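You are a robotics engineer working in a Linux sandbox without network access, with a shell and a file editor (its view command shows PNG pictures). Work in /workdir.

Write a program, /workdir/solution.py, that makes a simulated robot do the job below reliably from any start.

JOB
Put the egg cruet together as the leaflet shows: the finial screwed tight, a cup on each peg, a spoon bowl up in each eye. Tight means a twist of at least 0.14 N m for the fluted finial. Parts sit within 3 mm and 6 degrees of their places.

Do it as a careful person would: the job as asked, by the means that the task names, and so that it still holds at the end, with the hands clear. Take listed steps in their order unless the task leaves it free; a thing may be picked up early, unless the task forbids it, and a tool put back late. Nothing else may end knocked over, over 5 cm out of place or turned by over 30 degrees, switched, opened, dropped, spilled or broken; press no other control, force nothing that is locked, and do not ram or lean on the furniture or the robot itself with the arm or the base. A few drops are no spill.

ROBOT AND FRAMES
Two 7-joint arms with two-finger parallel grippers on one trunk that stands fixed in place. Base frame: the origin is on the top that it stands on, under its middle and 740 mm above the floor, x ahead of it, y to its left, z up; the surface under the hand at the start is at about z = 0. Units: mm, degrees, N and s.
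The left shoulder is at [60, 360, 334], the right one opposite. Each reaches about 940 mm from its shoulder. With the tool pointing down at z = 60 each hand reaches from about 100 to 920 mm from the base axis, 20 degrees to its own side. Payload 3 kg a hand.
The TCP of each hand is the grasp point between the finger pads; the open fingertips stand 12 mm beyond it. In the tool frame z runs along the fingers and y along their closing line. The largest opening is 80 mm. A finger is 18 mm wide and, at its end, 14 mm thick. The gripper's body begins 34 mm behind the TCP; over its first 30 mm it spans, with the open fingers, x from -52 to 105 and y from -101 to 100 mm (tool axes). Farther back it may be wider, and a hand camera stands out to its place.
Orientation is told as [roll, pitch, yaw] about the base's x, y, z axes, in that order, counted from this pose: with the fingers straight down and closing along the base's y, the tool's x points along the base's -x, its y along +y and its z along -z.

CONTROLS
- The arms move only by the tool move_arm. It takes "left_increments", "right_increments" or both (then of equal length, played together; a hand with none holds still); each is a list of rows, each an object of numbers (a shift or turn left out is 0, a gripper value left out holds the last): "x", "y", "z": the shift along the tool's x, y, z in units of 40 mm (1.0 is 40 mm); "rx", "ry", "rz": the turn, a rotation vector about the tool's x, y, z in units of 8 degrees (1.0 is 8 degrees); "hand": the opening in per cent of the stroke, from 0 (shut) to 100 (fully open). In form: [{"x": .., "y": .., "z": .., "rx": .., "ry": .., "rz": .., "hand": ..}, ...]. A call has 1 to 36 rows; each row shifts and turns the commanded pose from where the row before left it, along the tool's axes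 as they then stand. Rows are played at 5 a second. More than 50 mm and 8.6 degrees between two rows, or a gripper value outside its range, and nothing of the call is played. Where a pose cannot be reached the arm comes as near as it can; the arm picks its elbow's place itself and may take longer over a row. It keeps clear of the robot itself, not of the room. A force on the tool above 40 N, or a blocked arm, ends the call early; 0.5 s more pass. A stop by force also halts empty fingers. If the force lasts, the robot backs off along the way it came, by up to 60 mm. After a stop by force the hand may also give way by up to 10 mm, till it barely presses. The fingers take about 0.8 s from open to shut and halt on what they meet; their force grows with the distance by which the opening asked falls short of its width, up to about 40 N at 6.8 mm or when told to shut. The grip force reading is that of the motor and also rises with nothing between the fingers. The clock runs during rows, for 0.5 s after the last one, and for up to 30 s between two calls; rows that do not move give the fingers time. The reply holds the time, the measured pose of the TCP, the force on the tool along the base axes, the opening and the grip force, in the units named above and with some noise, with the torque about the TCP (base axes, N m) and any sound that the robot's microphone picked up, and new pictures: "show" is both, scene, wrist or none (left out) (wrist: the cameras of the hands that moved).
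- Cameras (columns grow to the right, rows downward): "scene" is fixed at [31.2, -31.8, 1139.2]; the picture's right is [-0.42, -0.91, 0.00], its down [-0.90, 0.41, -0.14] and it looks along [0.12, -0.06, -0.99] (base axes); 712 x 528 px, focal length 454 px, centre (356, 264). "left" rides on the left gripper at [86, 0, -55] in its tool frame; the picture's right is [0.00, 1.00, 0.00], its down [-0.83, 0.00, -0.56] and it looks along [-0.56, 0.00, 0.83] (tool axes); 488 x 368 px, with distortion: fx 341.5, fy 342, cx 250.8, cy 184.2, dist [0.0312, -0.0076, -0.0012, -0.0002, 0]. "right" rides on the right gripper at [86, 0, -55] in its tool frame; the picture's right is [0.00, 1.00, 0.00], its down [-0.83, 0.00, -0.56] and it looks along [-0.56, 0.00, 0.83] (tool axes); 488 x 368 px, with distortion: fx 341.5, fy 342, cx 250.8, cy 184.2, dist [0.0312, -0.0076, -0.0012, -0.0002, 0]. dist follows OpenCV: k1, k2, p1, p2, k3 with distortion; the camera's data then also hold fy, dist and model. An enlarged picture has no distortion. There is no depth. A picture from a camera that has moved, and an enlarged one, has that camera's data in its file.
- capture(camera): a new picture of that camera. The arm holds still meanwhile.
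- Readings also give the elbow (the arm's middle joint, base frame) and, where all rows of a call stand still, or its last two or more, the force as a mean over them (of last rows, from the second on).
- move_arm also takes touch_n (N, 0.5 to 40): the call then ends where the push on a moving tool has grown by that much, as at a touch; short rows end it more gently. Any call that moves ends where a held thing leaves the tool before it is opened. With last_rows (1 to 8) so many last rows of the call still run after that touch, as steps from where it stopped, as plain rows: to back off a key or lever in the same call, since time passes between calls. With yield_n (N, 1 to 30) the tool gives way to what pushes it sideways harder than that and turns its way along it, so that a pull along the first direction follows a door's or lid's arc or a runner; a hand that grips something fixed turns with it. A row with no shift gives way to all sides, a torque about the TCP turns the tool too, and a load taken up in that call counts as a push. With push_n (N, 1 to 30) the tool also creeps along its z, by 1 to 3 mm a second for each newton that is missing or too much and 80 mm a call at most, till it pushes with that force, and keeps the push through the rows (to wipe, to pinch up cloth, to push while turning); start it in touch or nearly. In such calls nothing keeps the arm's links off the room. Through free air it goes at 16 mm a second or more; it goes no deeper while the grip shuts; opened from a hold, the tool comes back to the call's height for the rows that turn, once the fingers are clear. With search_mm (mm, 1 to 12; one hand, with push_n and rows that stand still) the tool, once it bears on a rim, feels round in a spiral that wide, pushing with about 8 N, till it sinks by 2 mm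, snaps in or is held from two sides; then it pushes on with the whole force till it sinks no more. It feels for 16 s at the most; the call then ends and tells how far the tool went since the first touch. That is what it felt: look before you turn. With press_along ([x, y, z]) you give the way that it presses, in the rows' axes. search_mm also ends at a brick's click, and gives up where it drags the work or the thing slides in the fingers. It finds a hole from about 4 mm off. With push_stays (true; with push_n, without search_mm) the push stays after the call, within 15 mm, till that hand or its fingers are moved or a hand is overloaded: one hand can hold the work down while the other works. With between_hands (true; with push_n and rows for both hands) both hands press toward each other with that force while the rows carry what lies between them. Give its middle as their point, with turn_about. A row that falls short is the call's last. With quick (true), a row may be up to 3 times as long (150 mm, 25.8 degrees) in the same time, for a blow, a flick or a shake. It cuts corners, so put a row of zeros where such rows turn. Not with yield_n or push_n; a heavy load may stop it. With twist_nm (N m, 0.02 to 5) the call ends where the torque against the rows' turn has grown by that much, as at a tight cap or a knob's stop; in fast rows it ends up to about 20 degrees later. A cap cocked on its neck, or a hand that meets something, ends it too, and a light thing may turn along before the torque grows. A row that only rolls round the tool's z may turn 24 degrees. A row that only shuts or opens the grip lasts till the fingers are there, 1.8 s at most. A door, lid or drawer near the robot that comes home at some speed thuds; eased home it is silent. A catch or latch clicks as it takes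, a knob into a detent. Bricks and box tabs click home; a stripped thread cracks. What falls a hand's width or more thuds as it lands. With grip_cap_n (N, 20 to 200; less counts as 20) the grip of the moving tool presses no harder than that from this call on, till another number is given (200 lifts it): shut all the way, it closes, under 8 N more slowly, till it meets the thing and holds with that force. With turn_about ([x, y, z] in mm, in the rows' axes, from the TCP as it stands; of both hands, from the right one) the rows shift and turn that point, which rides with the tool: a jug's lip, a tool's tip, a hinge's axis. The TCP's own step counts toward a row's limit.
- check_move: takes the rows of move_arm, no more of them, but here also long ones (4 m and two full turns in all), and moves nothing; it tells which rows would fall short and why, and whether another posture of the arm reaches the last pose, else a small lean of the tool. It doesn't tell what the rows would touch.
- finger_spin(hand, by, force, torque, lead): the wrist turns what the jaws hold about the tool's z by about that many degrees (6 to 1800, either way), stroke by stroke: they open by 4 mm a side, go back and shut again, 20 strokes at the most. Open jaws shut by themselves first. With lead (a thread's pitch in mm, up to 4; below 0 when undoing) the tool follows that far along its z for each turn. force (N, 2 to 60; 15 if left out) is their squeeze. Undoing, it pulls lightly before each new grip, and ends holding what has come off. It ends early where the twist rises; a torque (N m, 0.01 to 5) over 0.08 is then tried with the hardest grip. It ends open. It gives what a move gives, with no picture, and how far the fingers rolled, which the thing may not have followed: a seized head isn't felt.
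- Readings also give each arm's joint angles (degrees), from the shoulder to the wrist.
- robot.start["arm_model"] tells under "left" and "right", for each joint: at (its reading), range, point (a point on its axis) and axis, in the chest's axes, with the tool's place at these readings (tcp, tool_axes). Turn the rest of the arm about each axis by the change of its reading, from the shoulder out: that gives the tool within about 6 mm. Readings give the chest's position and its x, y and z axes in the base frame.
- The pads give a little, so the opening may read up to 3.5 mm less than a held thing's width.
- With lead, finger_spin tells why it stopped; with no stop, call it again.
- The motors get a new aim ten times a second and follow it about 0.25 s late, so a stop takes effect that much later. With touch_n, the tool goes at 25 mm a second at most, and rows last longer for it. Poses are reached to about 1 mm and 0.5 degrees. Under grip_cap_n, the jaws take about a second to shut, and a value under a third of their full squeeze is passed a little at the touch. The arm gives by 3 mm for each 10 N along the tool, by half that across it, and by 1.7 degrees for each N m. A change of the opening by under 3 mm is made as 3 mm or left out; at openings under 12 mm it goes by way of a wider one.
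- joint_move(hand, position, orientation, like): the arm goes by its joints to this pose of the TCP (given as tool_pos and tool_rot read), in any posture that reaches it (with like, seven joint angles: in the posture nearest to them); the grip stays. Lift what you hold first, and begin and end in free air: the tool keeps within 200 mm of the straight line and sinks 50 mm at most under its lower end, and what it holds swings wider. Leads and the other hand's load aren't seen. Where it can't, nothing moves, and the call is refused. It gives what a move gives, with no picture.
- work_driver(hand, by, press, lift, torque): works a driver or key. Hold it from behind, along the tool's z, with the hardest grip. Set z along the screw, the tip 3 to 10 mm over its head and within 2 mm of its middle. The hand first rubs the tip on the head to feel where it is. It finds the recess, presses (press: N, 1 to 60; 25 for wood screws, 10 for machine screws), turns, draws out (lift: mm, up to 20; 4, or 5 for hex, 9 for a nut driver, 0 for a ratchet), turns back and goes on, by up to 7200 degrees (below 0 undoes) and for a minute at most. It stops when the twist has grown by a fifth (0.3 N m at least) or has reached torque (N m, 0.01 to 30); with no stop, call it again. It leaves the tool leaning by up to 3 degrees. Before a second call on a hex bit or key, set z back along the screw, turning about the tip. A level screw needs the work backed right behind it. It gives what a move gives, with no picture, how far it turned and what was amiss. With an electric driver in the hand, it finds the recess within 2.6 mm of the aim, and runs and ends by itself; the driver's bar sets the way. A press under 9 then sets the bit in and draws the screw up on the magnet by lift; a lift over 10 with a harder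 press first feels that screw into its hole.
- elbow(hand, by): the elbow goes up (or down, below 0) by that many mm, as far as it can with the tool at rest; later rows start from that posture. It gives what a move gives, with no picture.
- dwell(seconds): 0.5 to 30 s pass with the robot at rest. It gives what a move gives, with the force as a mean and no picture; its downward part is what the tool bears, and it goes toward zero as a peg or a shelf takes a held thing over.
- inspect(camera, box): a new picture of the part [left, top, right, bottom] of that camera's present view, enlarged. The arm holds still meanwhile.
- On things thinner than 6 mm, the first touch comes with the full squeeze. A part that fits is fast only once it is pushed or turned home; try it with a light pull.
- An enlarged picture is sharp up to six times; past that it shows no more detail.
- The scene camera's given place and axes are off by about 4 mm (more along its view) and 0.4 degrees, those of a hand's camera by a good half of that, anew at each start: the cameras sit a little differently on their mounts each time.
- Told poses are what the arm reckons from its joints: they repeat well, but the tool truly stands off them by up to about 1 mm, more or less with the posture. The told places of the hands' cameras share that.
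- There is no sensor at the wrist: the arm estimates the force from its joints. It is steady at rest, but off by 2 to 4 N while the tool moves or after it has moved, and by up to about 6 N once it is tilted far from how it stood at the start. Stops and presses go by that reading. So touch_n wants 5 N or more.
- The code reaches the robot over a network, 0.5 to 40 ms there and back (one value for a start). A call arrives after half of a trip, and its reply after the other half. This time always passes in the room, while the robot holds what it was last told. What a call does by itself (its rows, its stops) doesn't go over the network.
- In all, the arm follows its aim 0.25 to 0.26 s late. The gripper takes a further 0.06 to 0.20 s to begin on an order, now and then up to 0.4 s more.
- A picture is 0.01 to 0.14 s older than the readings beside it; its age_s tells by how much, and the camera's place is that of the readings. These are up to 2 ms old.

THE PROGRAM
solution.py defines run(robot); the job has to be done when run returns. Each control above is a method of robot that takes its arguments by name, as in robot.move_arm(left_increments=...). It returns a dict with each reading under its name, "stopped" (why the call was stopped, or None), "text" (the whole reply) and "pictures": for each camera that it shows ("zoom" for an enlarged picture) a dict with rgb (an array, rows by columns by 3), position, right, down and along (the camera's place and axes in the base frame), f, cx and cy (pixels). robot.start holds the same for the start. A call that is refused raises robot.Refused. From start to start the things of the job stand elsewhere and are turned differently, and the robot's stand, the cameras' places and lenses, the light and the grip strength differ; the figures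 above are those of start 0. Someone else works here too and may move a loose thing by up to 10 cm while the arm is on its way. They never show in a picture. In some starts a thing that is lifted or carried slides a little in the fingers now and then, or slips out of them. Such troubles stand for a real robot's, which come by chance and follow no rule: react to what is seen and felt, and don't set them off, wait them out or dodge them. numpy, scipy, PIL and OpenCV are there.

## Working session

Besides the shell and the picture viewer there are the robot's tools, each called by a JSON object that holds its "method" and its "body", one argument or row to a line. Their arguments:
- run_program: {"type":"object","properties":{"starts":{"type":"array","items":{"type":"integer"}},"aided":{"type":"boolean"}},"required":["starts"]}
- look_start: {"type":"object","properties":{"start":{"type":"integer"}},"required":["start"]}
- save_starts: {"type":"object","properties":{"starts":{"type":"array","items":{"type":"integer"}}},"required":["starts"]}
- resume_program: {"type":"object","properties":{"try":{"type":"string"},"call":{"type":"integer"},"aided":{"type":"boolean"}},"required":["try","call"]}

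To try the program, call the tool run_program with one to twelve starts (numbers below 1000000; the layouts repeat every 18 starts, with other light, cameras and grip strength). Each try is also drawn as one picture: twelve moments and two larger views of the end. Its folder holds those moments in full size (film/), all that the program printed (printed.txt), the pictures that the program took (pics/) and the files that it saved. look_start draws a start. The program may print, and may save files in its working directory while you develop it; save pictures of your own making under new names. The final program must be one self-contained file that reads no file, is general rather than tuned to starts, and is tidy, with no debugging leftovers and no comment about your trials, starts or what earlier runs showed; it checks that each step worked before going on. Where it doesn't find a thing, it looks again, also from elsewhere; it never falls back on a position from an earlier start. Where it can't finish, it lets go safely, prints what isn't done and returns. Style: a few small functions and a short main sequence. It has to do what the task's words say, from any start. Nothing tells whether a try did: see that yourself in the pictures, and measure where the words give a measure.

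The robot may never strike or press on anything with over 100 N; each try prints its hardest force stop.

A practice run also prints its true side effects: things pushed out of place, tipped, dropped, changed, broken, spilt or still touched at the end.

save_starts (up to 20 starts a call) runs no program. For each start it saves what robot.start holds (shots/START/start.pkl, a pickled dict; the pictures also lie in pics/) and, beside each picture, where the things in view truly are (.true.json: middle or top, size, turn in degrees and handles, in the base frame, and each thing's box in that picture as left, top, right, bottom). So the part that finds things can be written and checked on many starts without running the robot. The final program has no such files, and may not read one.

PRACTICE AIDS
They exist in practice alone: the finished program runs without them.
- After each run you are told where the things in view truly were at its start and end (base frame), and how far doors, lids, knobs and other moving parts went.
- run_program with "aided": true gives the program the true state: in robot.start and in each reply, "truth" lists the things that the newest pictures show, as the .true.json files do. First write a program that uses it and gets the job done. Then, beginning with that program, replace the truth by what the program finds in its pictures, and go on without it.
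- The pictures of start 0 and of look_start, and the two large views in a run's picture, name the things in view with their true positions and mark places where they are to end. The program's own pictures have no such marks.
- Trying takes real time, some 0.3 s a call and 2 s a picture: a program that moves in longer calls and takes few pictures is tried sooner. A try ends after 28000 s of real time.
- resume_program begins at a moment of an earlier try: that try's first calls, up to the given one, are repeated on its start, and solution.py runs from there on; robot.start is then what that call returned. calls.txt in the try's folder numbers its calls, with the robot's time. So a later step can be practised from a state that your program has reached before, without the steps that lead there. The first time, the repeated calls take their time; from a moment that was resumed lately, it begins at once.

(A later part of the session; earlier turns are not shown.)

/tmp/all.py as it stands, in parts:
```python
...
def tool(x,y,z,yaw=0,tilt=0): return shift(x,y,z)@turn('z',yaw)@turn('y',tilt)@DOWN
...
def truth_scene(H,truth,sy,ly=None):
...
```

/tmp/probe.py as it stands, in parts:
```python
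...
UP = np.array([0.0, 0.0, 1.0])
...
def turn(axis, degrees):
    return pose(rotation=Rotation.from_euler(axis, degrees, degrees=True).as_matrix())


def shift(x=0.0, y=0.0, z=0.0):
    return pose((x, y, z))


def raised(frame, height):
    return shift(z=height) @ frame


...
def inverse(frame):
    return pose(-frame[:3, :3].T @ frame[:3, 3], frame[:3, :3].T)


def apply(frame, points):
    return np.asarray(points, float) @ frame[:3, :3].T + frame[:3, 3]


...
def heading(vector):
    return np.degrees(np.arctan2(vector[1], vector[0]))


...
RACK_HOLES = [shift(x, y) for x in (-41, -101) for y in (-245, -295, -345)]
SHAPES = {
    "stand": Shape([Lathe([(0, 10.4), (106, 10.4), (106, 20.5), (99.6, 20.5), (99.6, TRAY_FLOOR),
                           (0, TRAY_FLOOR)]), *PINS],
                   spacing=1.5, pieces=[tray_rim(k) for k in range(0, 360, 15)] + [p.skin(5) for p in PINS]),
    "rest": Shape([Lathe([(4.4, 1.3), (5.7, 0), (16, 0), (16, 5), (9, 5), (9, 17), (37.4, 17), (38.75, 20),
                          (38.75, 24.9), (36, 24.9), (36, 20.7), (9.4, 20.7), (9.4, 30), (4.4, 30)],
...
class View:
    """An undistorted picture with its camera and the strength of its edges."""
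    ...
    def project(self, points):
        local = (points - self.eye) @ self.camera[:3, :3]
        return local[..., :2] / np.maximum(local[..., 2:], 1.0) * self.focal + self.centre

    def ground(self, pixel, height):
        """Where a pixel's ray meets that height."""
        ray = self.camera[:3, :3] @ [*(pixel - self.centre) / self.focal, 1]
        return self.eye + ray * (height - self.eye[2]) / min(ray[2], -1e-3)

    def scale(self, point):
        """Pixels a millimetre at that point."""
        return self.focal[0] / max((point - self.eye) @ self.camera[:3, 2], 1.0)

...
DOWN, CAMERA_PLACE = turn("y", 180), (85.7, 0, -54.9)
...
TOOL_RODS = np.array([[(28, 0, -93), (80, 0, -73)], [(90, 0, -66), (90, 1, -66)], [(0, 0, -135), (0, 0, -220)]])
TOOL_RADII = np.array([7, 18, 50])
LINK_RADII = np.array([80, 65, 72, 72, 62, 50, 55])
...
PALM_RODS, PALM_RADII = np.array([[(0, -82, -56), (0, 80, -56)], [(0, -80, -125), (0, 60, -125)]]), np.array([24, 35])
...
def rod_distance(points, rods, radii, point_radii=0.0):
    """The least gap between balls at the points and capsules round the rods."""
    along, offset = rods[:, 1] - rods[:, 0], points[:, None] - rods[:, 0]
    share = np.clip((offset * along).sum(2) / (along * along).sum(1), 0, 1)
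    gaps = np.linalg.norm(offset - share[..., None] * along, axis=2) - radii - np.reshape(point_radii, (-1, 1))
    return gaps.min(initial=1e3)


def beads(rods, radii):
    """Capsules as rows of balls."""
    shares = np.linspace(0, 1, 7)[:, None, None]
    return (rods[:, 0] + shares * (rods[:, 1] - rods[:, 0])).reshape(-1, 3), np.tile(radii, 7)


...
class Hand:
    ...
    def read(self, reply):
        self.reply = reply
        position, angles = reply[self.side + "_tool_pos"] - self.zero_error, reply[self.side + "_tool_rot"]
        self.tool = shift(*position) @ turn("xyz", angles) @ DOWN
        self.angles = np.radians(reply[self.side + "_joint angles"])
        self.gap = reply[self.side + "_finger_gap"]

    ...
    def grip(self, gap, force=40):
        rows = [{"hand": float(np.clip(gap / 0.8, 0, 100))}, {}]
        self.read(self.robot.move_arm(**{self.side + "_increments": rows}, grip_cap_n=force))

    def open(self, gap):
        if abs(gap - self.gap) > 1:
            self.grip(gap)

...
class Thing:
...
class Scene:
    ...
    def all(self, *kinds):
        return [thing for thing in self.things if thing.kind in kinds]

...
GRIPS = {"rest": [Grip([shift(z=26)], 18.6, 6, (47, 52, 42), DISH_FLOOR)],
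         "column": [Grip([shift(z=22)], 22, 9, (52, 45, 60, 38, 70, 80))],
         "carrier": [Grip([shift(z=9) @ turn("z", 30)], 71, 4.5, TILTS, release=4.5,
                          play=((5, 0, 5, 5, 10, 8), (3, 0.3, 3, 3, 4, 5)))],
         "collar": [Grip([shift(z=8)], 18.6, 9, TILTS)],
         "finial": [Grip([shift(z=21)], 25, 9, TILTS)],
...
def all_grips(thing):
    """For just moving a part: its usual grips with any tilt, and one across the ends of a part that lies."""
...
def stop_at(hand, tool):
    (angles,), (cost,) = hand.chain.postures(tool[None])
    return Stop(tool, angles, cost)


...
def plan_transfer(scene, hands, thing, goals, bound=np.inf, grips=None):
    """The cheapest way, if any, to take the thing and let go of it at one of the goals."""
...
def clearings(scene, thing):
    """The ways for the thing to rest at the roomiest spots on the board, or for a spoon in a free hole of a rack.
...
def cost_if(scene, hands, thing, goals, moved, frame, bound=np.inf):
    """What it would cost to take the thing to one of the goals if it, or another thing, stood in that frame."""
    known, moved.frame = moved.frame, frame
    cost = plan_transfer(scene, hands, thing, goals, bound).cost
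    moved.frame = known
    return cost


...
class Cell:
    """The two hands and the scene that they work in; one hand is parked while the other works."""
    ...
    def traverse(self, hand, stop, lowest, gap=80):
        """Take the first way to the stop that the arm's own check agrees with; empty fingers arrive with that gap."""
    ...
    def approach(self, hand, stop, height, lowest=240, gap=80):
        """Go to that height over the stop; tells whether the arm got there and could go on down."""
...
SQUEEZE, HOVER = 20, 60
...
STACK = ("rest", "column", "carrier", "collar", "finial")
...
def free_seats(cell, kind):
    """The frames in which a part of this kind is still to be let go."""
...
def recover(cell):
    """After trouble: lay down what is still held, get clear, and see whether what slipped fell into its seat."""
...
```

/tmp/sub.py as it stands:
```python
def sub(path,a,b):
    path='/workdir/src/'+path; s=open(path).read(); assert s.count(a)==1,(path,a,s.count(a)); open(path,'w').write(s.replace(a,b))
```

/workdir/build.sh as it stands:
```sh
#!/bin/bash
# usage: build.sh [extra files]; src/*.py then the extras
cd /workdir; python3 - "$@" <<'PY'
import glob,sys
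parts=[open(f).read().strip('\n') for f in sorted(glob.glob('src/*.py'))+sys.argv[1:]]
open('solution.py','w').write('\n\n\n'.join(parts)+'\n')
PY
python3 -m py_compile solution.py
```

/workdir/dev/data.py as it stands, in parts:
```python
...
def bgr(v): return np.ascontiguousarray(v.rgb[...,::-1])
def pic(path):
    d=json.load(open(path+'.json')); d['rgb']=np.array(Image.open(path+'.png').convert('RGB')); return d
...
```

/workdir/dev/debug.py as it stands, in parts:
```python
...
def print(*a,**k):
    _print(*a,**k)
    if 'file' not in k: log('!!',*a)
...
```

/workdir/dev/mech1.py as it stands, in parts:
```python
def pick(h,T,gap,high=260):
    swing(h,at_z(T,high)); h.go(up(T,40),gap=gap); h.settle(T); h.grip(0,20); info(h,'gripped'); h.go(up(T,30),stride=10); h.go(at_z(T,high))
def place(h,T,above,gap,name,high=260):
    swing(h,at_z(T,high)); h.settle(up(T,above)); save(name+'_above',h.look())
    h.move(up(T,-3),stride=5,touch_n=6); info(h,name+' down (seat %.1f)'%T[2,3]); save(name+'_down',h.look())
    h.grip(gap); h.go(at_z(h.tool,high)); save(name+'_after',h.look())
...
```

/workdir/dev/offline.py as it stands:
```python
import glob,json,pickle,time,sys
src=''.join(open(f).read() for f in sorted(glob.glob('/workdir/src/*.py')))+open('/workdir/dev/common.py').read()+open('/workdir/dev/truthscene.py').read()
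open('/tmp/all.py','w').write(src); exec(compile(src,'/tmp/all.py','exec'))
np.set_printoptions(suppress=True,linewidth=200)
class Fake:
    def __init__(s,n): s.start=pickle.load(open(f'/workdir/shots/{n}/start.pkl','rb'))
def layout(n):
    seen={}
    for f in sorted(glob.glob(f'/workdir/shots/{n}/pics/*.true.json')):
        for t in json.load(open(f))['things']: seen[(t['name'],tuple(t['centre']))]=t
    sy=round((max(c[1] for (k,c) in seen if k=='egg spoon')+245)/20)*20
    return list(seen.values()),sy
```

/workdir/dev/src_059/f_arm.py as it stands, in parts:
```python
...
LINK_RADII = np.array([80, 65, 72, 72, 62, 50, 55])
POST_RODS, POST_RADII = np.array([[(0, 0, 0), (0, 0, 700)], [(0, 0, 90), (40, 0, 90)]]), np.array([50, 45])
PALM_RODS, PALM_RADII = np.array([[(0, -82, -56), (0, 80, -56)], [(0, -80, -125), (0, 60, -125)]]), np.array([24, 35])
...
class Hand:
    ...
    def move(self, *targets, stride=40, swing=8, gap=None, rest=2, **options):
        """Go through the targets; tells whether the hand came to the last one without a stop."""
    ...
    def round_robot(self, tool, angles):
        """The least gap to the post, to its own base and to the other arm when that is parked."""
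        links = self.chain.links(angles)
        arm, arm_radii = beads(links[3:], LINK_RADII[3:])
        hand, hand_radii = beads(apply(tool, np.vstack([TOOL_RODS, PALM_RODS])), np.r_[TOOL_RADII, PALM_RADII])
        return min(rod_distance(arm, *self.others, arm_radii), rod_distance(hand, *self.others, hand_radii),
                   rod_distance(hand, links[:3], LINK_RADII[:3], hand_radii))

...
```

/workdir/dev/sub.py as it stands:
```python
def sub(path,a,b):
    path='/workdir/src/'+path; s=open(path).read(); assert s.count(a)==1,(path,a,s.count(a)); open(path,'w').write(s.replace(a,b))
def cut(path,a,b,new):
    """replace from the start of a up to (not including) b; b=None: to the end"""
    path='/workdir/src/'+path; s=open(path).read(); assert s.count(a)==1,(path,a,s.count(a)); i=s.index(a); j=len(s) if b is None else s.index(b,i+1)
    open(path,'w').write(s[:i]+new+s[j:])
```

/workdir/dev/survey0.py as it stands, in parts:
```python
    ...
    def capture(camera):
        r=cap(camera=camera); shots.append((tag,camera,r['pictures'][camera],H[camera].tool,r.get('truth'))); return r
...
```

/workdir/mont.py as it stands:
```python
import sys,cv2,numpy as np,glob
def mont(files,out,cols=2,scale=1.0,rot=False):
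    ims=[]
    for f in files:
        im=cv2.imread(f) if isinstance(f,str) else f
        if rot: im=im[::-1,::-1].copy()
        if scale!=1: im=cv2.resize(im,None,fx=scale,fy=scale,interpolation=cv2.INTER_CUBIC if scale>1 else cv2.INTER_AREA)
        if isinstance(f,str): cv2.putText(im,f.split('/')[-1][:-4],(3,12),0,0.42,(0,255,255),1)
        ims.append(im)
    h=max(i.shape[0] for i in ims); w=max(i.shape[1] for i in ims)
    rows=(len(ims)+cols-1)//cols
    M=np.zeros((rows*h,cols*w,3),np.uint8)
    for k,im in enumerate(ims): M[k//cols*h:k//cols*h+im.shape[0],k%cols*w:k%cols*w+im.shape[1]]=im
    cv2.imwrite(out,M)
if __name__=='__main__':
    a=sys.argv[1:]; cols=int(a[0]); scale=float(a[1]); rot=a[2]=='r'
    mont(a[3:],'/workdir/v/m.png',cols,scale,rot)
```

```bash
cd /workdir; head -22 runs/062_start319/printed.txt | cut -c1-230; sed -n 1,30p src/a_head.py; python3 mont.py 2 1 n runs/060_start322/pics/1030_zoom.png runs/060_start322/pics/1089_zoom.png shots/319/pics/000_scene.png runs/060_start322/film/11*.png; ls runs/060_start322/film
```

```text
== left -170 60 cost 2.1 m 31 [129.  17.   2. 163. -39.  61.   0.]
   17 every row is in reach
   22 left hand would fall short: row 19, 20, 21, 22 (row 19: joint 2, 4 at its end (1 is at the shoulder); short by 20.0 mm and 2.0 degrees; no clear posture reaches the last pose from here; it does with t
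   23 left hand would fall short: row 21, 22, 23 (row 21: the arm would meet the robot's body; short by 100.0 mm and 0.0 degrees; no clear posture reaches the last pose from here; it does with the tool turn
  checks 8
== left -170 52 cost 3.3 m 22 [125.  11.   2. 168. -42.  53.  -1.]
   15 left hand would fall short: row 12, 13, 14, 15 (row 12: joint 4 at its end (1 is at the shoulder); short by 143.0 mm and 16.0 degrees; another posture of the arm reaches the last pose)
   19 left hand would fall short: row 17, 18, 19 (row 17: the arm would meet the robot's body; short by 105.0 mm and 0.0 degrees; another posture of the arm reaches the last pose)
   19 left hand would fall short: row 17, 18, 19 (row 17: the arm would meet the robot's body; short by 102.0 mm and 0.0 degrees; another posture of the arm reaches the last pose)
  checks 7
== left -175 60 cost 2.4 m 23 [131.  16.   2. 164. -43.  60.   1.]
   17 left hand would fall short: row 14, 15, 16, 17 (row 14: joint 2, 4 at its end (1 is at the shoulder); short by 281.0 mm and 25.0 degrees; no clear posture reaches the last pose from here; it does with
   19 left hand would fall short: row 16, 17, 18, 19 (row 16: joint 2, 4 at its end (1 is at the shoulder); short by 53.0 mm and 5.0 degrees; no clear posture reaches the last pose from here; it does with t
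   19 left hand would fall short: row 16, 17, 18, 19 (row 16: joint 2, 4 at its end (1 is at the shoulder); short by 19.0 mm and 2.0 degrees; no clear posture reaches the last pose from here; it does with t
  checks 7
== left -165 60 cost 1.8 m 20 [127.  17.   2. 162. -36.  61.  -0.]
   28 left hand would fall short: row 22, 23, 24, 25, 26, 27, 28 (row 22: joint 4 at its end (1 is at the shoulder); short by 114.0 mm and 9.0 degrees; no clear posture reaches the last pose from here; it d
   18 left hand would fall short: row 16, 17, 18 (row 16: the arm would meet the robot's body; short by 121.0 mm and 0.0 degrees; no clear posture reaches the last pose from here; it does with the tool turn
   19 left hand would fall short: row 17, 18, 19 (row 17: the arm would meet the robot's body; short by 105.0 mm and 0.0 degrees; no clear posture reaches the last pose from here; it does with the tool turn
  checks 7
== left -22 60 cost 2.7 m 17 [ 68.  16.  -2. 165.  45.  60.  -1.]
   17 left hand would fall short: row 16, 17 (row 16: the arm would meet the robot's body; short by 14.0 mm and 0.0 degrees; no clear posture reaches the last pose from here; it does with the tool turned by
"""Assemble the egg cruet: rest, column, carrier, collar, finial, six cups, six spoons.

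Things are found by matching the outlines of their shapes to the edges in the hand cameras' pictures.
Grasps and arm postures are chosen against a model of what was seen. Poses are 4 x 4 matrices, lengths mm.
"""
from contextlib import suppress
from functools import partial
from itertools import islice, product, takewhile

import cv2
import numpy as np
from scipy.optimize import least_squares
from scipy.spatial import ConvexHull, cKDTree
from scipy.spatial.transform import Rotation

UP = np.array([0.0, 0.0, 1.0])


class Trouble(Exception):
    """A step did not work; it may be tried anew."""


class NoWay(Trouble):
    """An arm has no free way to a pose, and has not set out for it."""


# ---------------------------------------------------------------- poses

def pose(position=(0, 0, 0), rotation=np.eye(3)):
    result = np.eye(4)
00_0s.png
01_58s.png
02_137s.png
03_219s.png
04_344s.png
05_535s.png
06_965s.png
07_1215s.png
08_1545s.png
09_1942s.png
10_2592s.png
11_3138s.png
```

View /workdir/v/m.png

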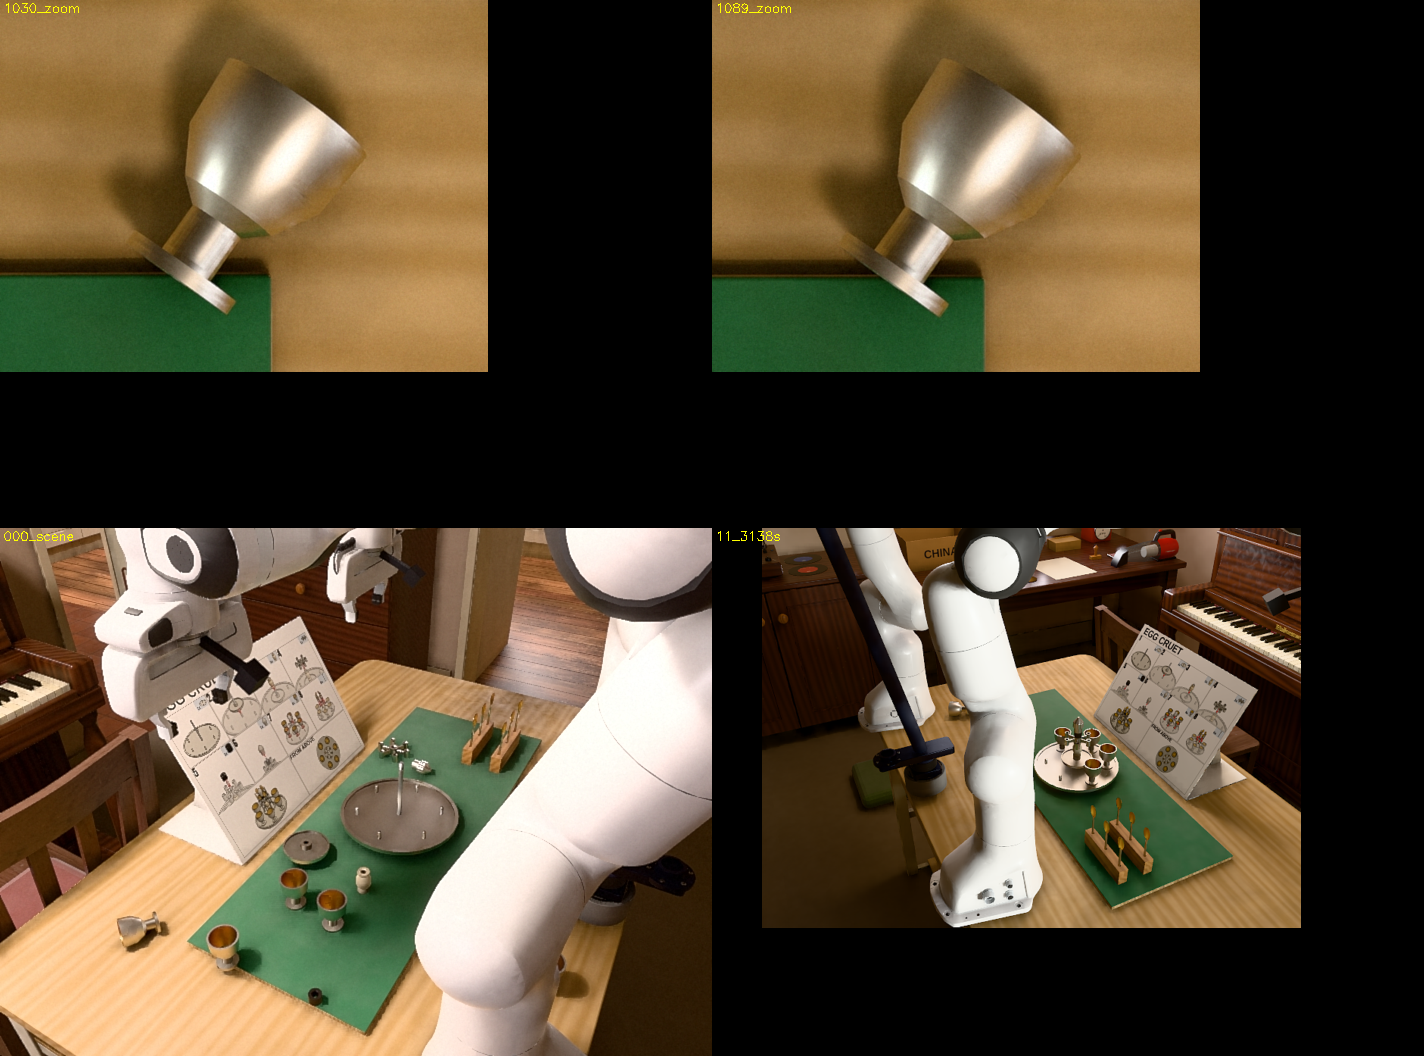

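```bash
cd /workdir; cat > /tmp/m319b.py <<'E'
exec(open('/workdir/dev/data.py').read())
cell=Cell(Fake(319)); hand=cell.hands[1]; grip=GRIPS['cup'][0]
NA=['elbow','fore','wr1','wr2','rodcam','cam','flange','palm','palm2']; NO=['post','lever','base','shoulder','upper','elbow','fore','w1','w2']
def terms(hand,tool,angles):
    links=hand.chain.links(angles)
    rods=np.vstack([links[3:],apply(tool,np.vstack([TOOL_RODS,PALM_RODS]))]); rad=np.r_[LINK_RADII[3:],TOOL_RADII,PALM_RADII]; out=[]
    for i in range(len(rods)):
        b,r=beads(rods[i:i+1],rad[i:i+1])
        for j in range(len(hand.others[0])):
            out.append((round(rod_distance(b,hand.others[0][j:j+1],hand.others[1][j:j+1],r)),NA[i],NO[j]))
    return sorted(out)[:4]
if __name__=='__main__':
  for tilt in (45,52,60):
    for yaw in (-45,-30,-22,-15,0):
        T=shift(29,193,0)@turn('z',yaw)@grip.frames[0]@turn('y',tilt)@DOWN@shift(z=-3); s=stop_at(hand,T)
        print(tilt,yaw,'%.1f'%s.cost,terms(hand,T,s.angles))
E
python3 /tmp/m319b.py; cat runs/060_start322/pics/1089_zoom.json | tr -d ' \n' | cut -c1-500
```

```text
45 -45 1.1 [(-52, 'wr1', 'post'), (-46, 'fore', 'post'), (-4, 'palm2', 'post'), (8, 'palm2', 'lever')]
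45 -30 0.7 [(-29, 'fore', 'post'), (-10, 'wr1', 'post'), (9, 'elbow', 'post'), (17, 'palm2', 'lever')]
45 -22 0.6 [(-20, 'fore', 'post'), (6, 'elbow', 'post'), (11, 'palm', 'base'), (14, 'wr1', 'post')]
45 -15 0.5 [(-14, 'fore', 'post'), (1, 'palm', 'base'), (3, 'elbow', 'post'), (17, 'wr1', 'shoulder')]
45 0 0.3 [(-16, 'palm', 'base'), (-4, 'elbow', 'post'), (-3, 'fore', 'post'), (0, 'wr1', 'shoulder')]
52 -45 1.2 [(-44, 'wr1', 'post'), (-30, 'fore', 'post'), (-7, 'palm2', 'post'), (-5, 'palm2', 'lever')]
52 -30 0.8 [(-12, 'fore', 'post'), (1, 'wr1', 'post'), (7, 'elbow', 'post'), (10, 'palm2', 'lever')]
52 -22 0.7 [(-4, 'fore', 'post'), (4, 'elbow', 'post'), (14, 'palm', 'base'), (24, 'palm2', 'lever')]
52 -15 0.5 [(1, 'elbow', 'post'), (3, 'fore', 'post'), (4, 'palm', 'base'), (24, 'wr1', 'shoulder')]
52 0 0.3 [(-15, 'palm', 'base'), (-6, 'elbow', 'post'), (4, 'wr1', 'shoulder'), (10, 'fore', 'post')]
60 -45 1.3 [(-32, 'wr1', 'post'), (-17, 'palm2', 'lever'), (-11, 'fore', 'post'), (-8, 'palm2', 'post')]
60 -30 0.9 [(5, 'elbow', 'post'), (5, 'palm2', 'lever'), (6, 'fore', 'post'), (15, 'wr1', 'post')]
60 -22 0.7 [(2, 'elbow', 'post'), (15, 'fore', 'post'), (17, 'palm', 'base'), (22, 'palm2', 'lever')]
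60 -15 0.6 [(0, 'elbow', 'post'), (6, 'palm', 'base'), (19, 'fore', 'post'), (34, 'palm', 'lever')]
60 0 0.4 [(-14, 'palm', 'base'), (-6, 'elbow', 'post'), (19, 'palm2', 'base'), (21, 'wr1', 'shoulder')]
{"position":[182.2,270.2,443.8],"right":[-0.0013,1.0,0.0024],"down":[1.0,0.0013,-0.0008],"along":[-0.0008,0.0024,-1.0],"f":1651.1,"cx":245.3,"cy":201.4,"age_s":0.04}
```

```bash
cd /workdir; cat > /tmp/post.py <<'E'
exec(open('/workdir/dev/data.py').read())
ims=[]; cands=[]
for f in sorted(glob.glob('shots/*/pics/000_scene.json')):
    v=View(pic(f[:-5])); P=np.array([[0,0,z] for z in (100,300,500,650)],float)
    d=apply(inverse(v.camera),P)[:,2]; px=v.project(P)
    n=int(((d>0)&(px>0).all(1)&(px<v.size).all(1)).sum()); cands.append((n,f,v.eye.round()))
cands.sort(key=lambda c:-c[0]); seen=[]
for n,f,eye in cands:
    if any(np.linalg.norm(eye-e)<250 for e in seen): continue
    seen.append(eye); print(n,f,eye)
    v=View(pic(f[:-5])); im=bgr(v)
    for z in range(0,701,100):
        a=np.linspace(0,6.28,60); pts=np.c_[50*np.cos(a),50*np.sin(a),0*a+z]
        for x,y in v.project(pts): cv2.circle(im,(int(x),int(y)),1,(0,255,255),-1)
    cv2.imwrite('v/p%d.png'%len(seen),im)
    if len(seen)==4: break
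E
python3 /tmp/post.py; python3 mont.py 2 1 n v/p1.png v/p2.png v/p3.png v/p4.png
```

```text
4 shots/0/pics/000_scene.json [  31.  -32. 1139.]
4 shots/1/pics/000_scene.json [ -323. -1357.  1115.]
4 shots/11/pics/000_scene.json [-100.   -5.  890.]
3 shots/10/pics/000_scene.json [  93. -798.  766.]
```

View /workdir/v/m.png

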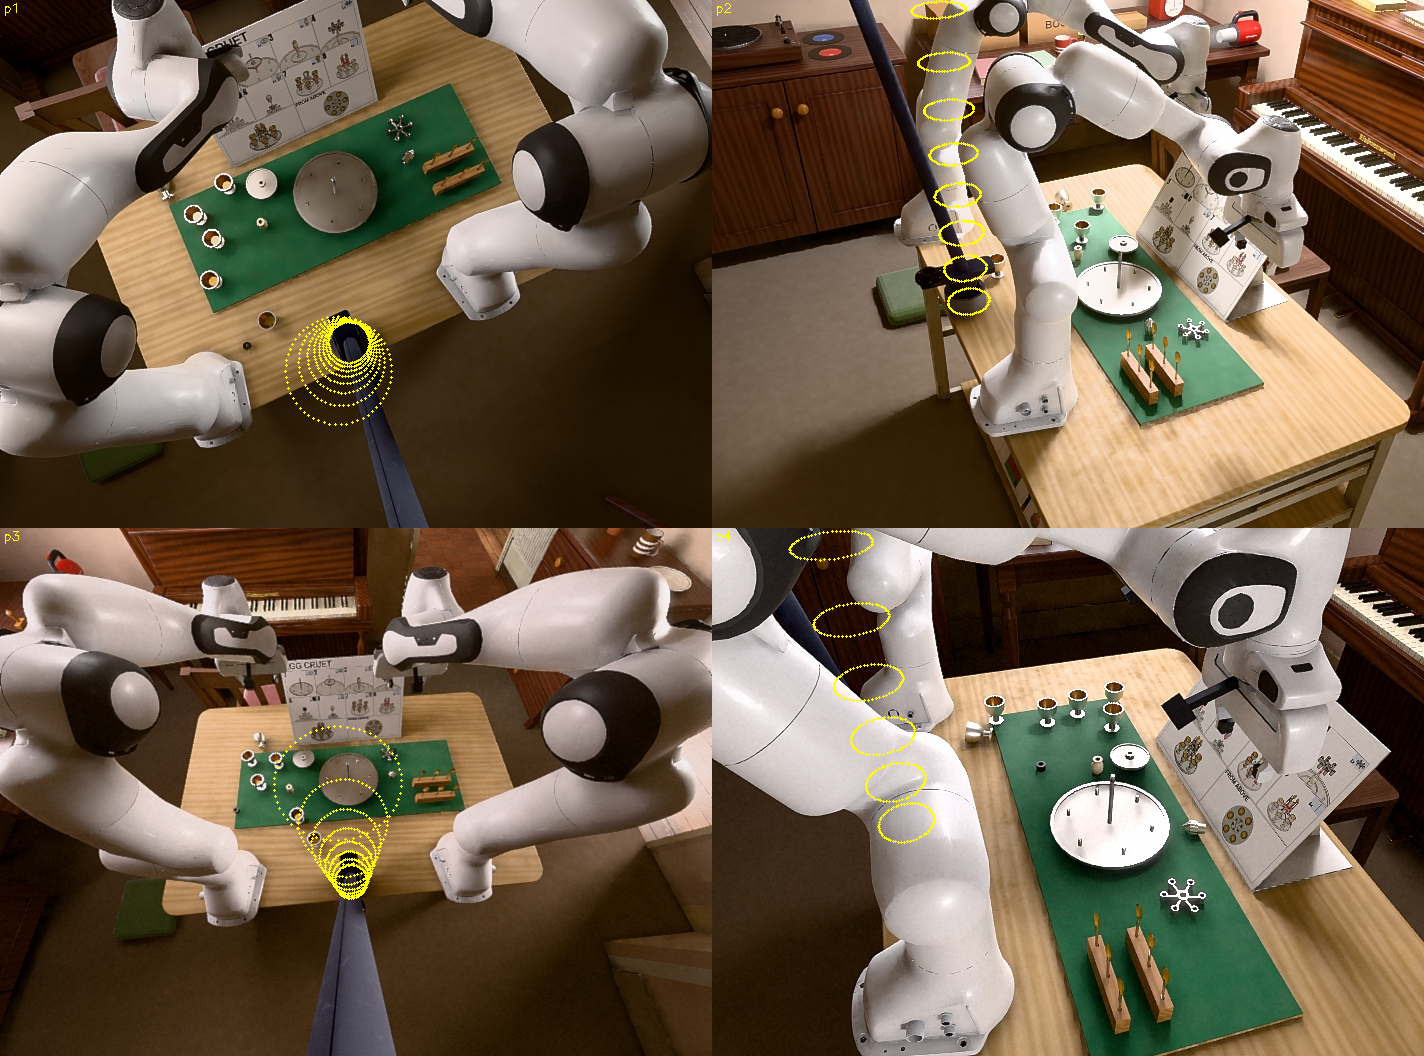

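```bash
cd /workdir; cat > /tmp/post2.py <<'E'
exec(open('/workdir/dev/data.py').read())
v=View(pic('shots/1/pics/000_scene'))
for px in ((148,5),(190,112),(236,228)):
    g=v.ground(np.array(px,float),0); d=g-v.eye; print((v.eye-d*v.eye[1]/d[1]).round())
fs=sorted(glob.glob('shots/*/pics/000_scene.json'),key=lambda f:int(f.split('/')[1])); print(len(fs)); out=[]
for f in fs:
    v=View(pic(f[:-5])); im=bgr(v); P=np.array([[-0.27*(z-100),0,z] for z in (100,250,400,550)],float); px=v.project(P)
    if ((px>0).all(1)&(px<v.size).all(1)).sum()<2: continue
    for z in range(100,701,100):
        a=np.linspace(0,6.28,40); pts=np.c_[30*np.cos(a)-0.27*(z-100),30*np.sin(a),0*a+z]
        for x,y in v.project(pts): cv2.circle(im,(int(np.clip(x,-9,2000)),int(np.clip(y,-9,2000))),1,(0,255,255),-1)
    n='v/q%s.png'%f.split('/')[1]; cv2.imwrite(n,cv2.resize(cv2.convertScaleAbs(im,alpha=1.5),(356,264),interpolation=cv2.INTER_AREA)); out.append(n)
open('/tmp/list','w').write(' '.join(out[:20])); print(len(out))
E
python3 /tmp/post2.py; python3 mont.py 4 1 n $(cat /tmp/list)
```

```text
[-142.    0.  725.]
[-95.   0. 512.]
[-30.   0. 221.]
20
15
```

View /workdir/v/m.png

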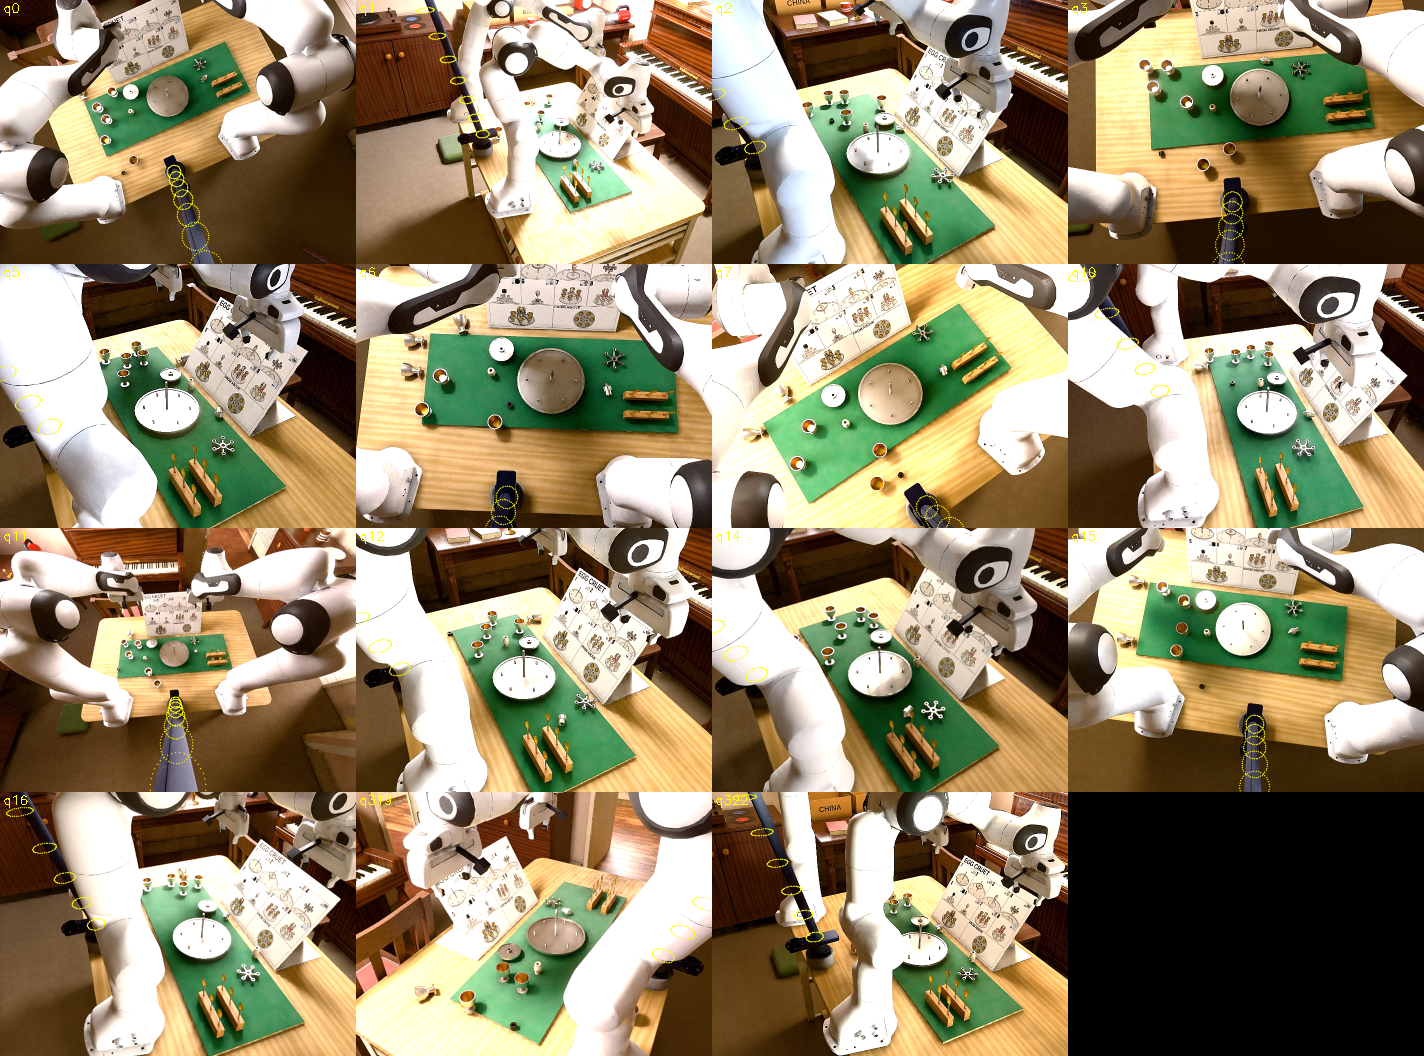

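```bash
cd /workdir; cat > /tmp/m322.py <<'E'
__name__='x'; exec(open('/tmp/m319b.py').read())
def desc(T): return '(%d %d %d) yaw %d tilt %d'%(*T[:3,3],heading(np.cross(T[:3,1],UP)),np.degrees(np.arcsin(T[2,0])))
cell=Cell(Fake(322)); sy=-120
sc=cell.scene=truth_scene(None,[],sy)
for k in STACK:
    t=Thing(k,np.eye(4)); sc.things.append(t); t.frame=t.seat=free_seats(cell,k)[0]
for s in free_seats(cell,'cup'):
    if s[0,3]>320:
        t=Thing('cup',s); t.seat=s; sc.things.append(t)
cup=Thing('cup',shift(183,271,22)@turn('z',146.6)@turn('y',93)@shift(z=-SHAPES['cup'].height/2)); sc.things.append(cup)
goals=free_seats(cell,'cup'); t0=time.time()
p=plan_transfer(sc,cell.hands,cup,goals)
if p.thing: print('direct',p.hand.side,'%.1f'%p.cost,desc(p.pick.tool),terms(p.hand,p.pick.tool,p.pick.angles),time.time()-t0)
spots=clearings(sc,cup); costs=[cost_if(sc,cell.hands,cup,goals,cup,s,9) for s in spots]
print([(s[:2,3].round().tolist(),round(c,1)) for s,c in zip(spots,costs)],time.time()-t0)
p=plan_transfer(sc,cell.hands,cup,[s for s,c in zip(spots,costs) if c<9],np.inf,all_grips(cup))
if p.thing: print('aside',p.hand.side,'%.1f'%p.cost,desc(p.pick.tool),desc(p.place.tool),terms(p.hand,p.pick.tool,p.pick.angles),time.time()-t0)
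E
time python3 /tmp/m322.py
```

```text
[([255.0, 220.0], np.float64(0.4)), ([228.0, 220.0], np.float64(0.9)), ([242.0, 197.0], np.float64(5.1)), ([268.0, 197.0], np.float64(7.6)), ([282.0, 220.0], 9), ([268.0, 243.0], np.float64(4.4)), ([242.0, 243.0], np.float64(2.0)), ([255.0, 220.0], 9), ([335.0, 220.0], np.float64(0.4)), ([308.0, 220.0], np.float64(0.9)), ([322.0, 197.0], np.float64(1.1)), ([348.0, 197.0], np.float64(5.6)), ([362.0, 220.0], np.float64(6.4)), ([348.0, 243.0], np.float64(3.4)), ([322.0, 243.0], np.float64(1.1)), ([335.0, 220.0], 9), ([415.0, 220.0], np.float64(0.5)), ([388.0, 220.0], np.float64(0.9)), ([402.0, 197.0], np.float64(1.8)), ([428.0, 197.0], np.float64(3.4)), ([442.0, 220.0], np.float64(2.9)), ([428.0, 243.0], np.float64(1.3)), ([402.0, 243.0], np.float64(1.0)), ([415.0, 220.0], 9)] 47.08444333076477
aside right 10.4 (165 282 28) yaw 126 tilt -26 (325 203 37) yaw -120 tilt -37 [(40, 'wr2', 'base'), (42, 'wr1', 'shoulder'), (47, 'palm', 'base'), (55, 'wr1', 'base')] 48.97069311141968
real	0m49.567s
user	0m49.688s
sys	0m0.052s
```

```bash
cd /workdir; python3 - <<'E'
exec(open('dev/sub.py').read())
sub('f_arm.py' if 'src' in open('dev/sub.py').read() else 'src/f_arm.py',"POST_RODS, POST_RADII = np.array([[(0, 0, 0), (0, 0, 700)], [(0, 0, 90), (40, 0, 90)]]), np.array([50, 45])",
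"POST_RODS = np.array([[(0, 0, 0), (0, 0, 90)], [(-80, 0, 90), (40, 0, 90)], [(0, 0, 90), (-180, 0, 900)]])\nPOST_RADII = np.array([50, 45, 30])")
E
grep -n POST_ src/*.py
cat > dev/probe319.py <<'E'
# ---- dev only: which ways to cups near the left base does the controller accept?
import re
def desc(T): return '(%d %d %d) yaw %d tilt %d'%(*T[:3,3],heading(np.cross(T[:3,1],UP)),np.degrees(np.arcsin(T[2,0])))
def run(robot):
    for side in ('left','right'):
        if side not in robot.start.get('pictures',{}):
            robot.start.setdefault('pictures',{})[side]=robot.capture(camera=side)['pictures'][side]
    cell=Cell(robot); L,R=cell.hands; sc=cell.scene; sy=-20
    sc.things+=[Thing('board',shift(355,sy,9)),Thing('stand',shift(355,sy,9)),Thing('leaflet',shift(531,sy,0))]
    sc.things+=[Thing('spoon',shift(355,sy,9)@h) for h in RACK_HOLES]
    cup=Thing('cup',shift(29,193,0)); sc.things+=[cup,Thing('cup',shift(174,94,0)),Thing('cup',shift(333,248,9))]
    texts=[]; cm=robot.check_move
    def check(**k):
        r=cm(**k); texts.append((len(list(k.values())[0]),r['text'])); return r
    robot.check_move=check
    grip=GRIPS['cup'][0]
    tools=[cup.frame@turn('z',yaw)@grip.frames[0]@turn('y',tilt)@DOWN@shift(z=-3) for yaw,tilt in ((-30,45),(-30,52),(-45,38),(-30,60))]
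    tools+=[shift(165,283,27)@turn('z',yaw)@turn('y',tilt)@DOWN for yaw,tilt in ((126,-26),(146,-26),(146,-42),(126,-42),(-33,12),(-33,27),(-33,42),(-53,27),(-53,42),(-13,42),(-33,55))]
    for T in tools:
        hand=R; st=stop_at(hand,T); texts.clear()
        print('==',desc(T),'cost %.1f m %.0f'%(st.cost,hand.round_robot(T,st.angles)),np.degrees(st.angles).round())
        try:
            ok=cell.approach(hand,st,HOVER,gap=grip.open)
            if ok:
                ok=hand.move(T,stride=20,touch_n=9); print('  down',ok,hand.reply['stopped'],hand.tool[:3,3].round(),np.degrees(hand.angles).round(),'m %.0f'%hand.round_robot(hand.tool,hand.angles))
                hand.move(raised(hand.tool,60),stride=20)
        except Trouble as e:
            print('  trouble',e,hand.tool[:3,3].round(),np.degrees(hand.angles).round()); recover(cell)
        for n,t in texts[-1:]: print('  checks',len(texts),n,t[28:290])
        try: cell.traverse(hand,stop_at(hand,shift(330,100,380)@DOWN),330)
        except Trouble as e: print('  stuck',e)
E
./build.sh dev/probe319.py
```

```text
src/f_arm.py:10:POST_RODS = np.array([[(0, 0, 0), (0, 0, 90)], [(-80, 0, 90), (40, 0, 90)], [(0, 0, 90), (-180, 0, 900)]])
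src/f_arm.py:11:POST_RADII = np.array([50, 45, 30])
src/f_arm.py:126:        self.others = np.vstack([POST_RODS, other.links(parked)]), np.r_[POST_RADII, LINK_RADII]
```

{"method": "resume_program", "body": {
  "try": "060_start319",
  "call": 1,
  "aided": true
}}

```text
start 319: the program ran to its end; ended at 221 s after 188 calls; force stops 0; side effects: none; picture: runs/063_start319/film.png
truly, at the start (base frame, mm): spoon rest middle [450.0, 140.0, 24.0], turned -90.0 degrees; cream column middle [328.0, 162.0, 29.0], turned 162.0 degrees; spoon carrier middle [463.0, -214.0, 17.0], turned 31.0 degrees; black collar middle [286.0, 371.0, 16.0], turned -107.0 degrees; egg spoon middle [254.0, -265.0, 65.0], turned -90.0 degrees; plated egg cup middle [29.0, 193.0, 27.0], turned 80.0 degrees; egg spoon middle [254.0, -315.0, 65.0], turned -90.0 degrees; plated egg cup middle [333.0, 248.0, 36.0], turned -72.0 degrees; egg spoon middle [254.0, -365.0, 65.0], turned -90.0 degrees; plated egg cup middle [428.0, 379.0, 36.0], turned 168.0 degrees; egg spoon middle [314.0, -266.0, 65.0], turned -90.0 degrees; plated egg cup middle [406.0, 239.0, 36.0], turned -171.0 degrees; egg spoon middle [314.0, -315.0, 65.0], turned -90.0 degrees; plated egg cup middle [576.0, 400.0, 19.0], turned -48.0 degrees; egg spoon middle [314.0, -365.0, 65.0], turned -90.0 degrees; fluted finial middle [381.0, -178.0, 22.0], turned 63.0 degrees
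truly, at the end (base frame, mm): spoon rest middle [450.0, 140.0, 24.0], turned -90.0 degrees; cream column middle [328.0, 162.0, 29.0], turned 162.0 degrees; spoon carrier middle [463.0, -214.0, 17.0], turned 31.0 degrees; black collar middle [286.0, 371.0, 16.0], turned -107.0 degrees; egg spoon middle [254.0, -265.0, 65.0], turned -90.0 degrees; egg spoon middle [254.0, -315.0, 65.0], turned -90.0 degrees; plated egg cup middle [333.0, 248.0, 36.0], turned -72.0 degrees; egg spoon middle [254.0, -365.0, 65.0], turned -90.0 degrees; plated egg cup middle [428.0, 379.0, 36.0], turned 168.0 degrees; egg spoon middle [314.0, -266.0, 65.0], turned -90.0 degrees; plated egg cup middle [406.0, 239.0, 36.0], turned -171.0 degrees; egg spoon middle [314.0, -315.0, 65.0], turned -90.0 degrees; plated egg cup middle [576.0, 400.0, 19.0], turned -48.0 degrees; egg spoon middle [314.0, -365.0, 65.0], turned -90.0 degrees; fluted finial middle [381.0, -175.0, 22.0], turned 83.0 degrees; cruet stand middle [355.0, -20.0, 73.0], turned -90.0 degrees
's line, as far along as the tool got [166. 284.  37.] [  56.   45.   21.  106.   54.   32. -124.] m 30
  checks 2 1 
== (165 283 27) yaw 126 tilt -42 cost 0.8 m 25 [  76.   43.    2.  107.   91.   28. -132.]
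  down False stopped in row 3 (right hand): the force on the tool changed by as much as was asked; the commanded pose now lies on the row's line, as far along as the tool got [165. 284.  37.] [ 34.  56.  48. 115.  29.   0. -97.] m 48
  checks 2 1 
== (165 283 27) yaw -33 tilt 11 cost 0.1 m -42 [ 81.  43.  -2. 104.  25.  30.  92.]
  checks 7 20  row 18, 19, 20 (row 18: the arm would meet the other arm; short by 36.0 mm and 0.0 degrees; no clear posture reaches the last pose from here; it does with the tool turned by [-6.0, 29.0, 4.0] degrees about the base axes)
== (165 283 27) yaw -33 tilt 26 cost 0.2 m -18 [ 77.  43.   1. 104.  50.  32.  68.]
  checks 10 19  row 19 (row 19: the arm would meet the other arm; short by 21.0 mm and 0.0 degrees; no clear posture reaches the last pose from here; it does with the tool turned by [-2.0, 14.0, 5.0] degrees about the base axes)
== (165 283 27) yaw -33 tilt 41 cost 0.4 m 10 [ 74.  45.   1. 103.  70.  42.  49.]
  checks 2 1  row 1 (row 1: the arm would meet the robot's body; short by 29.0 mm and 0.0 degrees; no clear posture reaches the last pose from here; it does with the tool turned by [-1.0, 13.0, 7.0] degrees about the base axes)
== (165 283 27) yaw -53 tilt 26 cost 0.3 m -14 [ 79.  42.   2. 108.  60.  21.  78.]
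  checks 10 19  row 19 (row 19: the arm would meet the other arm; short by 25.0 mm and 0.0 degrees; no clear posture reaches the last pose from here; it does with the tool turned by [-8.0, 11.0, 7.0] degrees about the base axes)
== (165 283 27) yaw -53 tilt 41 cost 0.7 m 11 [ 77.  43.   1. 107.  91.  30.  48.]
  checks 2 1  row 1 (row 1: the arm would meet the robot's body; short by 27.0 mm and 0.0 degrees; no clear posture reaches the last pose from here; it does with the tool turned by [4.0, 13.0, 7.0] degrees about the base axes)
== (165 283 27) yaw -13 tilt 41 cost 0.3 m 11 [72. 49.  1. 94. 53. 56. 46.]
  checks 2 1  row 1 (row 1: the arm would meet the robot's body; short by 29.0 mm and 0.0 degrees; no clear posture reaches the last pose from here; it does with the tool turned by [3.0, 15.0, 0.0] degrees about the base axes)
== (165 283 27) yaw -33 tilt 54 cost 0.6 m 35 [ 70.  47.   1. 102.  80.  53.  39.]
  down True None [165. 283.  27.] [ 53.  50.  21. 102.  67.  43.  42.] m 35
  checks 2 1
```

```bash
cd /workdir; cat runs/063_start319/printed.txt | head -24
```

```text
== (30 191 51) yaw -29 tilt 45 cost 0.7 m 17 [ 86.  30.   1. 126.  90.  39.  35.]
  checks 11 21  row 17, 18, 19, 20, 21 (row 17: the arm would meet the other arm; short by 15.0 mm and 2.0 degrees; no clear posture reaches the last pose from here; it does with the tool turned by [8.0, 13.0, 0.0] degrees about the base axes)
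== (31 191 50) yaw -29 tilt 52 cost 0.8 m 10 [ 83.  31.   1. 126.  94.  46.  29.]
  checks 10 16  row 10, 11, 12, 13, 14, 15, 16 (row 10: the arm would meet the other arm; short by 11.0 mm and 2.0 degrees; no clear posture reaches the last pose from here; it does with the tool turned by [7.0, 13.0, 0.0] degrees about the base axes)
== (30 191 51) yaw -45 tilt 38 cost 0.9 m -14 [ 91.  29.   1. 127. 102.  25.  41.]
  down True None [ 30. 192.  52.] [ 72.  31.  21. 126.  98.  17.  38.] m -14
  checks 2 1 
  stuck no free way for the right hand
== (31 191 50) yaw -29 tilt 59 cost 0.9 m 5 [ 80.  33.   1. 126.  97.  55.  24.]
  down True None [ 31. 191.  51.] [ 62.  35.  19. 126.  92.  46.  24.] m 5
  checks 2 1 
== (165 283 27) yaw 126 tilt -26 cost 0.3 m 38 [ 56.  46.  25. 112.  21.  10. -74.]
  checks 10 21  row 21 (row 21: the arm would meet the robot's body; short by 4.0 mm and 0.0 degrees; no clear posture reaches the last pose from here; it does with the tool turned by [-8.0, 11.0, 7.0] degrees about the base axes)
== (165 283 27) yaw 146 tilt -26 cost 0.1 m 4 [  68.   44.   11.  106.   39.   27. -105.]
  checks 2 1  row 1 (row 1: the arm would meet the robot's body; short by 63.0 mm and 0.0 degrees; no clear posture reaches the last pose from here; it does with the tool turned by [-2.0, 14.0, 5.0] degrees about the base axes)
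== (165 283 27) yaw 146 tilt -42 cost 0.4 m 33 [  63.   45.   14.  104.   62.   35. -128.]
  down False stopped in row 3 (right hand): the force on the tool changed by as much as was asked; the commanded pose now lies on the row's line, as far along as the tool got [166. 284.  37.] [  56.   45.   21.  106.   54.   32. -124.] m 30
  checks 2 1 
== (165 283 27) yaw 126 tilt -42 cost 0.8 m 25 [  76.   43.    2.  107.   91.   28. -132.]
  down False stopped in row 3 (right hand): the force on the tool changed by as much as was asked; the commanded pose now lies on the row's line, as far along as the tool got [165. 284.  37.] [ 34.  56.  48. 115.  29.   0. -97.] m 48
  checks 2 1 
== (165 283 27) yaw -33 tilt 11 cost 0.1 m -42 [ 81.  43.  -2. 104.  25.  30.  92.]
  checks 7 20  row 18, 19, 20 (row 18: the arm would meet the other arm; short by 36.0 mm and 0.0 degrees; no clear posture reaches the last pose from here; it does with the tool turned by [-6.0, 29.0, 4.0] degrees about the base axes)
== (165 283 27) yaw -33 tilt 26 cost 0.2 m -18 [ 77.  43.   1. 104.  50.  32.  68.]
```

```bash
cd /workdir; cat > /tmp/post3.py <<'E'
exec(open('/workdir/dev/data.py').read())
out=[]
for n in (1,322,6,3,7,15):
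    v=View(pic('shots/%d/pics/000_scene'%n)); c=np.array([0,0,70.]); p=v.project(c); r=v.scale(c)*140; z=440/(2*r)
    im=cv2.warpAffine(cv2.convertScaleAbs(bgr(v),alpha=1.8),np.array([[z,0,-(p[0]-r)*z],[0,z,-(p[1]-r)*z]]),(440,440),flags=cv2.INTER_CUBIC)
    for q,rad,col in [((0,0,0),50,(0,255,255)),((0,0,40),50,(0,255,255))]+[((x,0,95),35,(0,255,0)) for x in (45,0,-45,-90)]:
        q=np.array(q,float); x,y=(v.project(q)-(p-r))*z; cv2.circle(im,(int(x),int(y)),int(rad*v.scale(q)*z),col,1)
    cv2.imwrite('v/q%d.png'%n,im); out.append('v/q%d.png'%n)
open('/tmp/list','w').write(' '.join(out))
E
python3 /tmp/post3.py; python3 mont.py 3 1 n $(cat /tmp/list)
```

```text
(no output)
```

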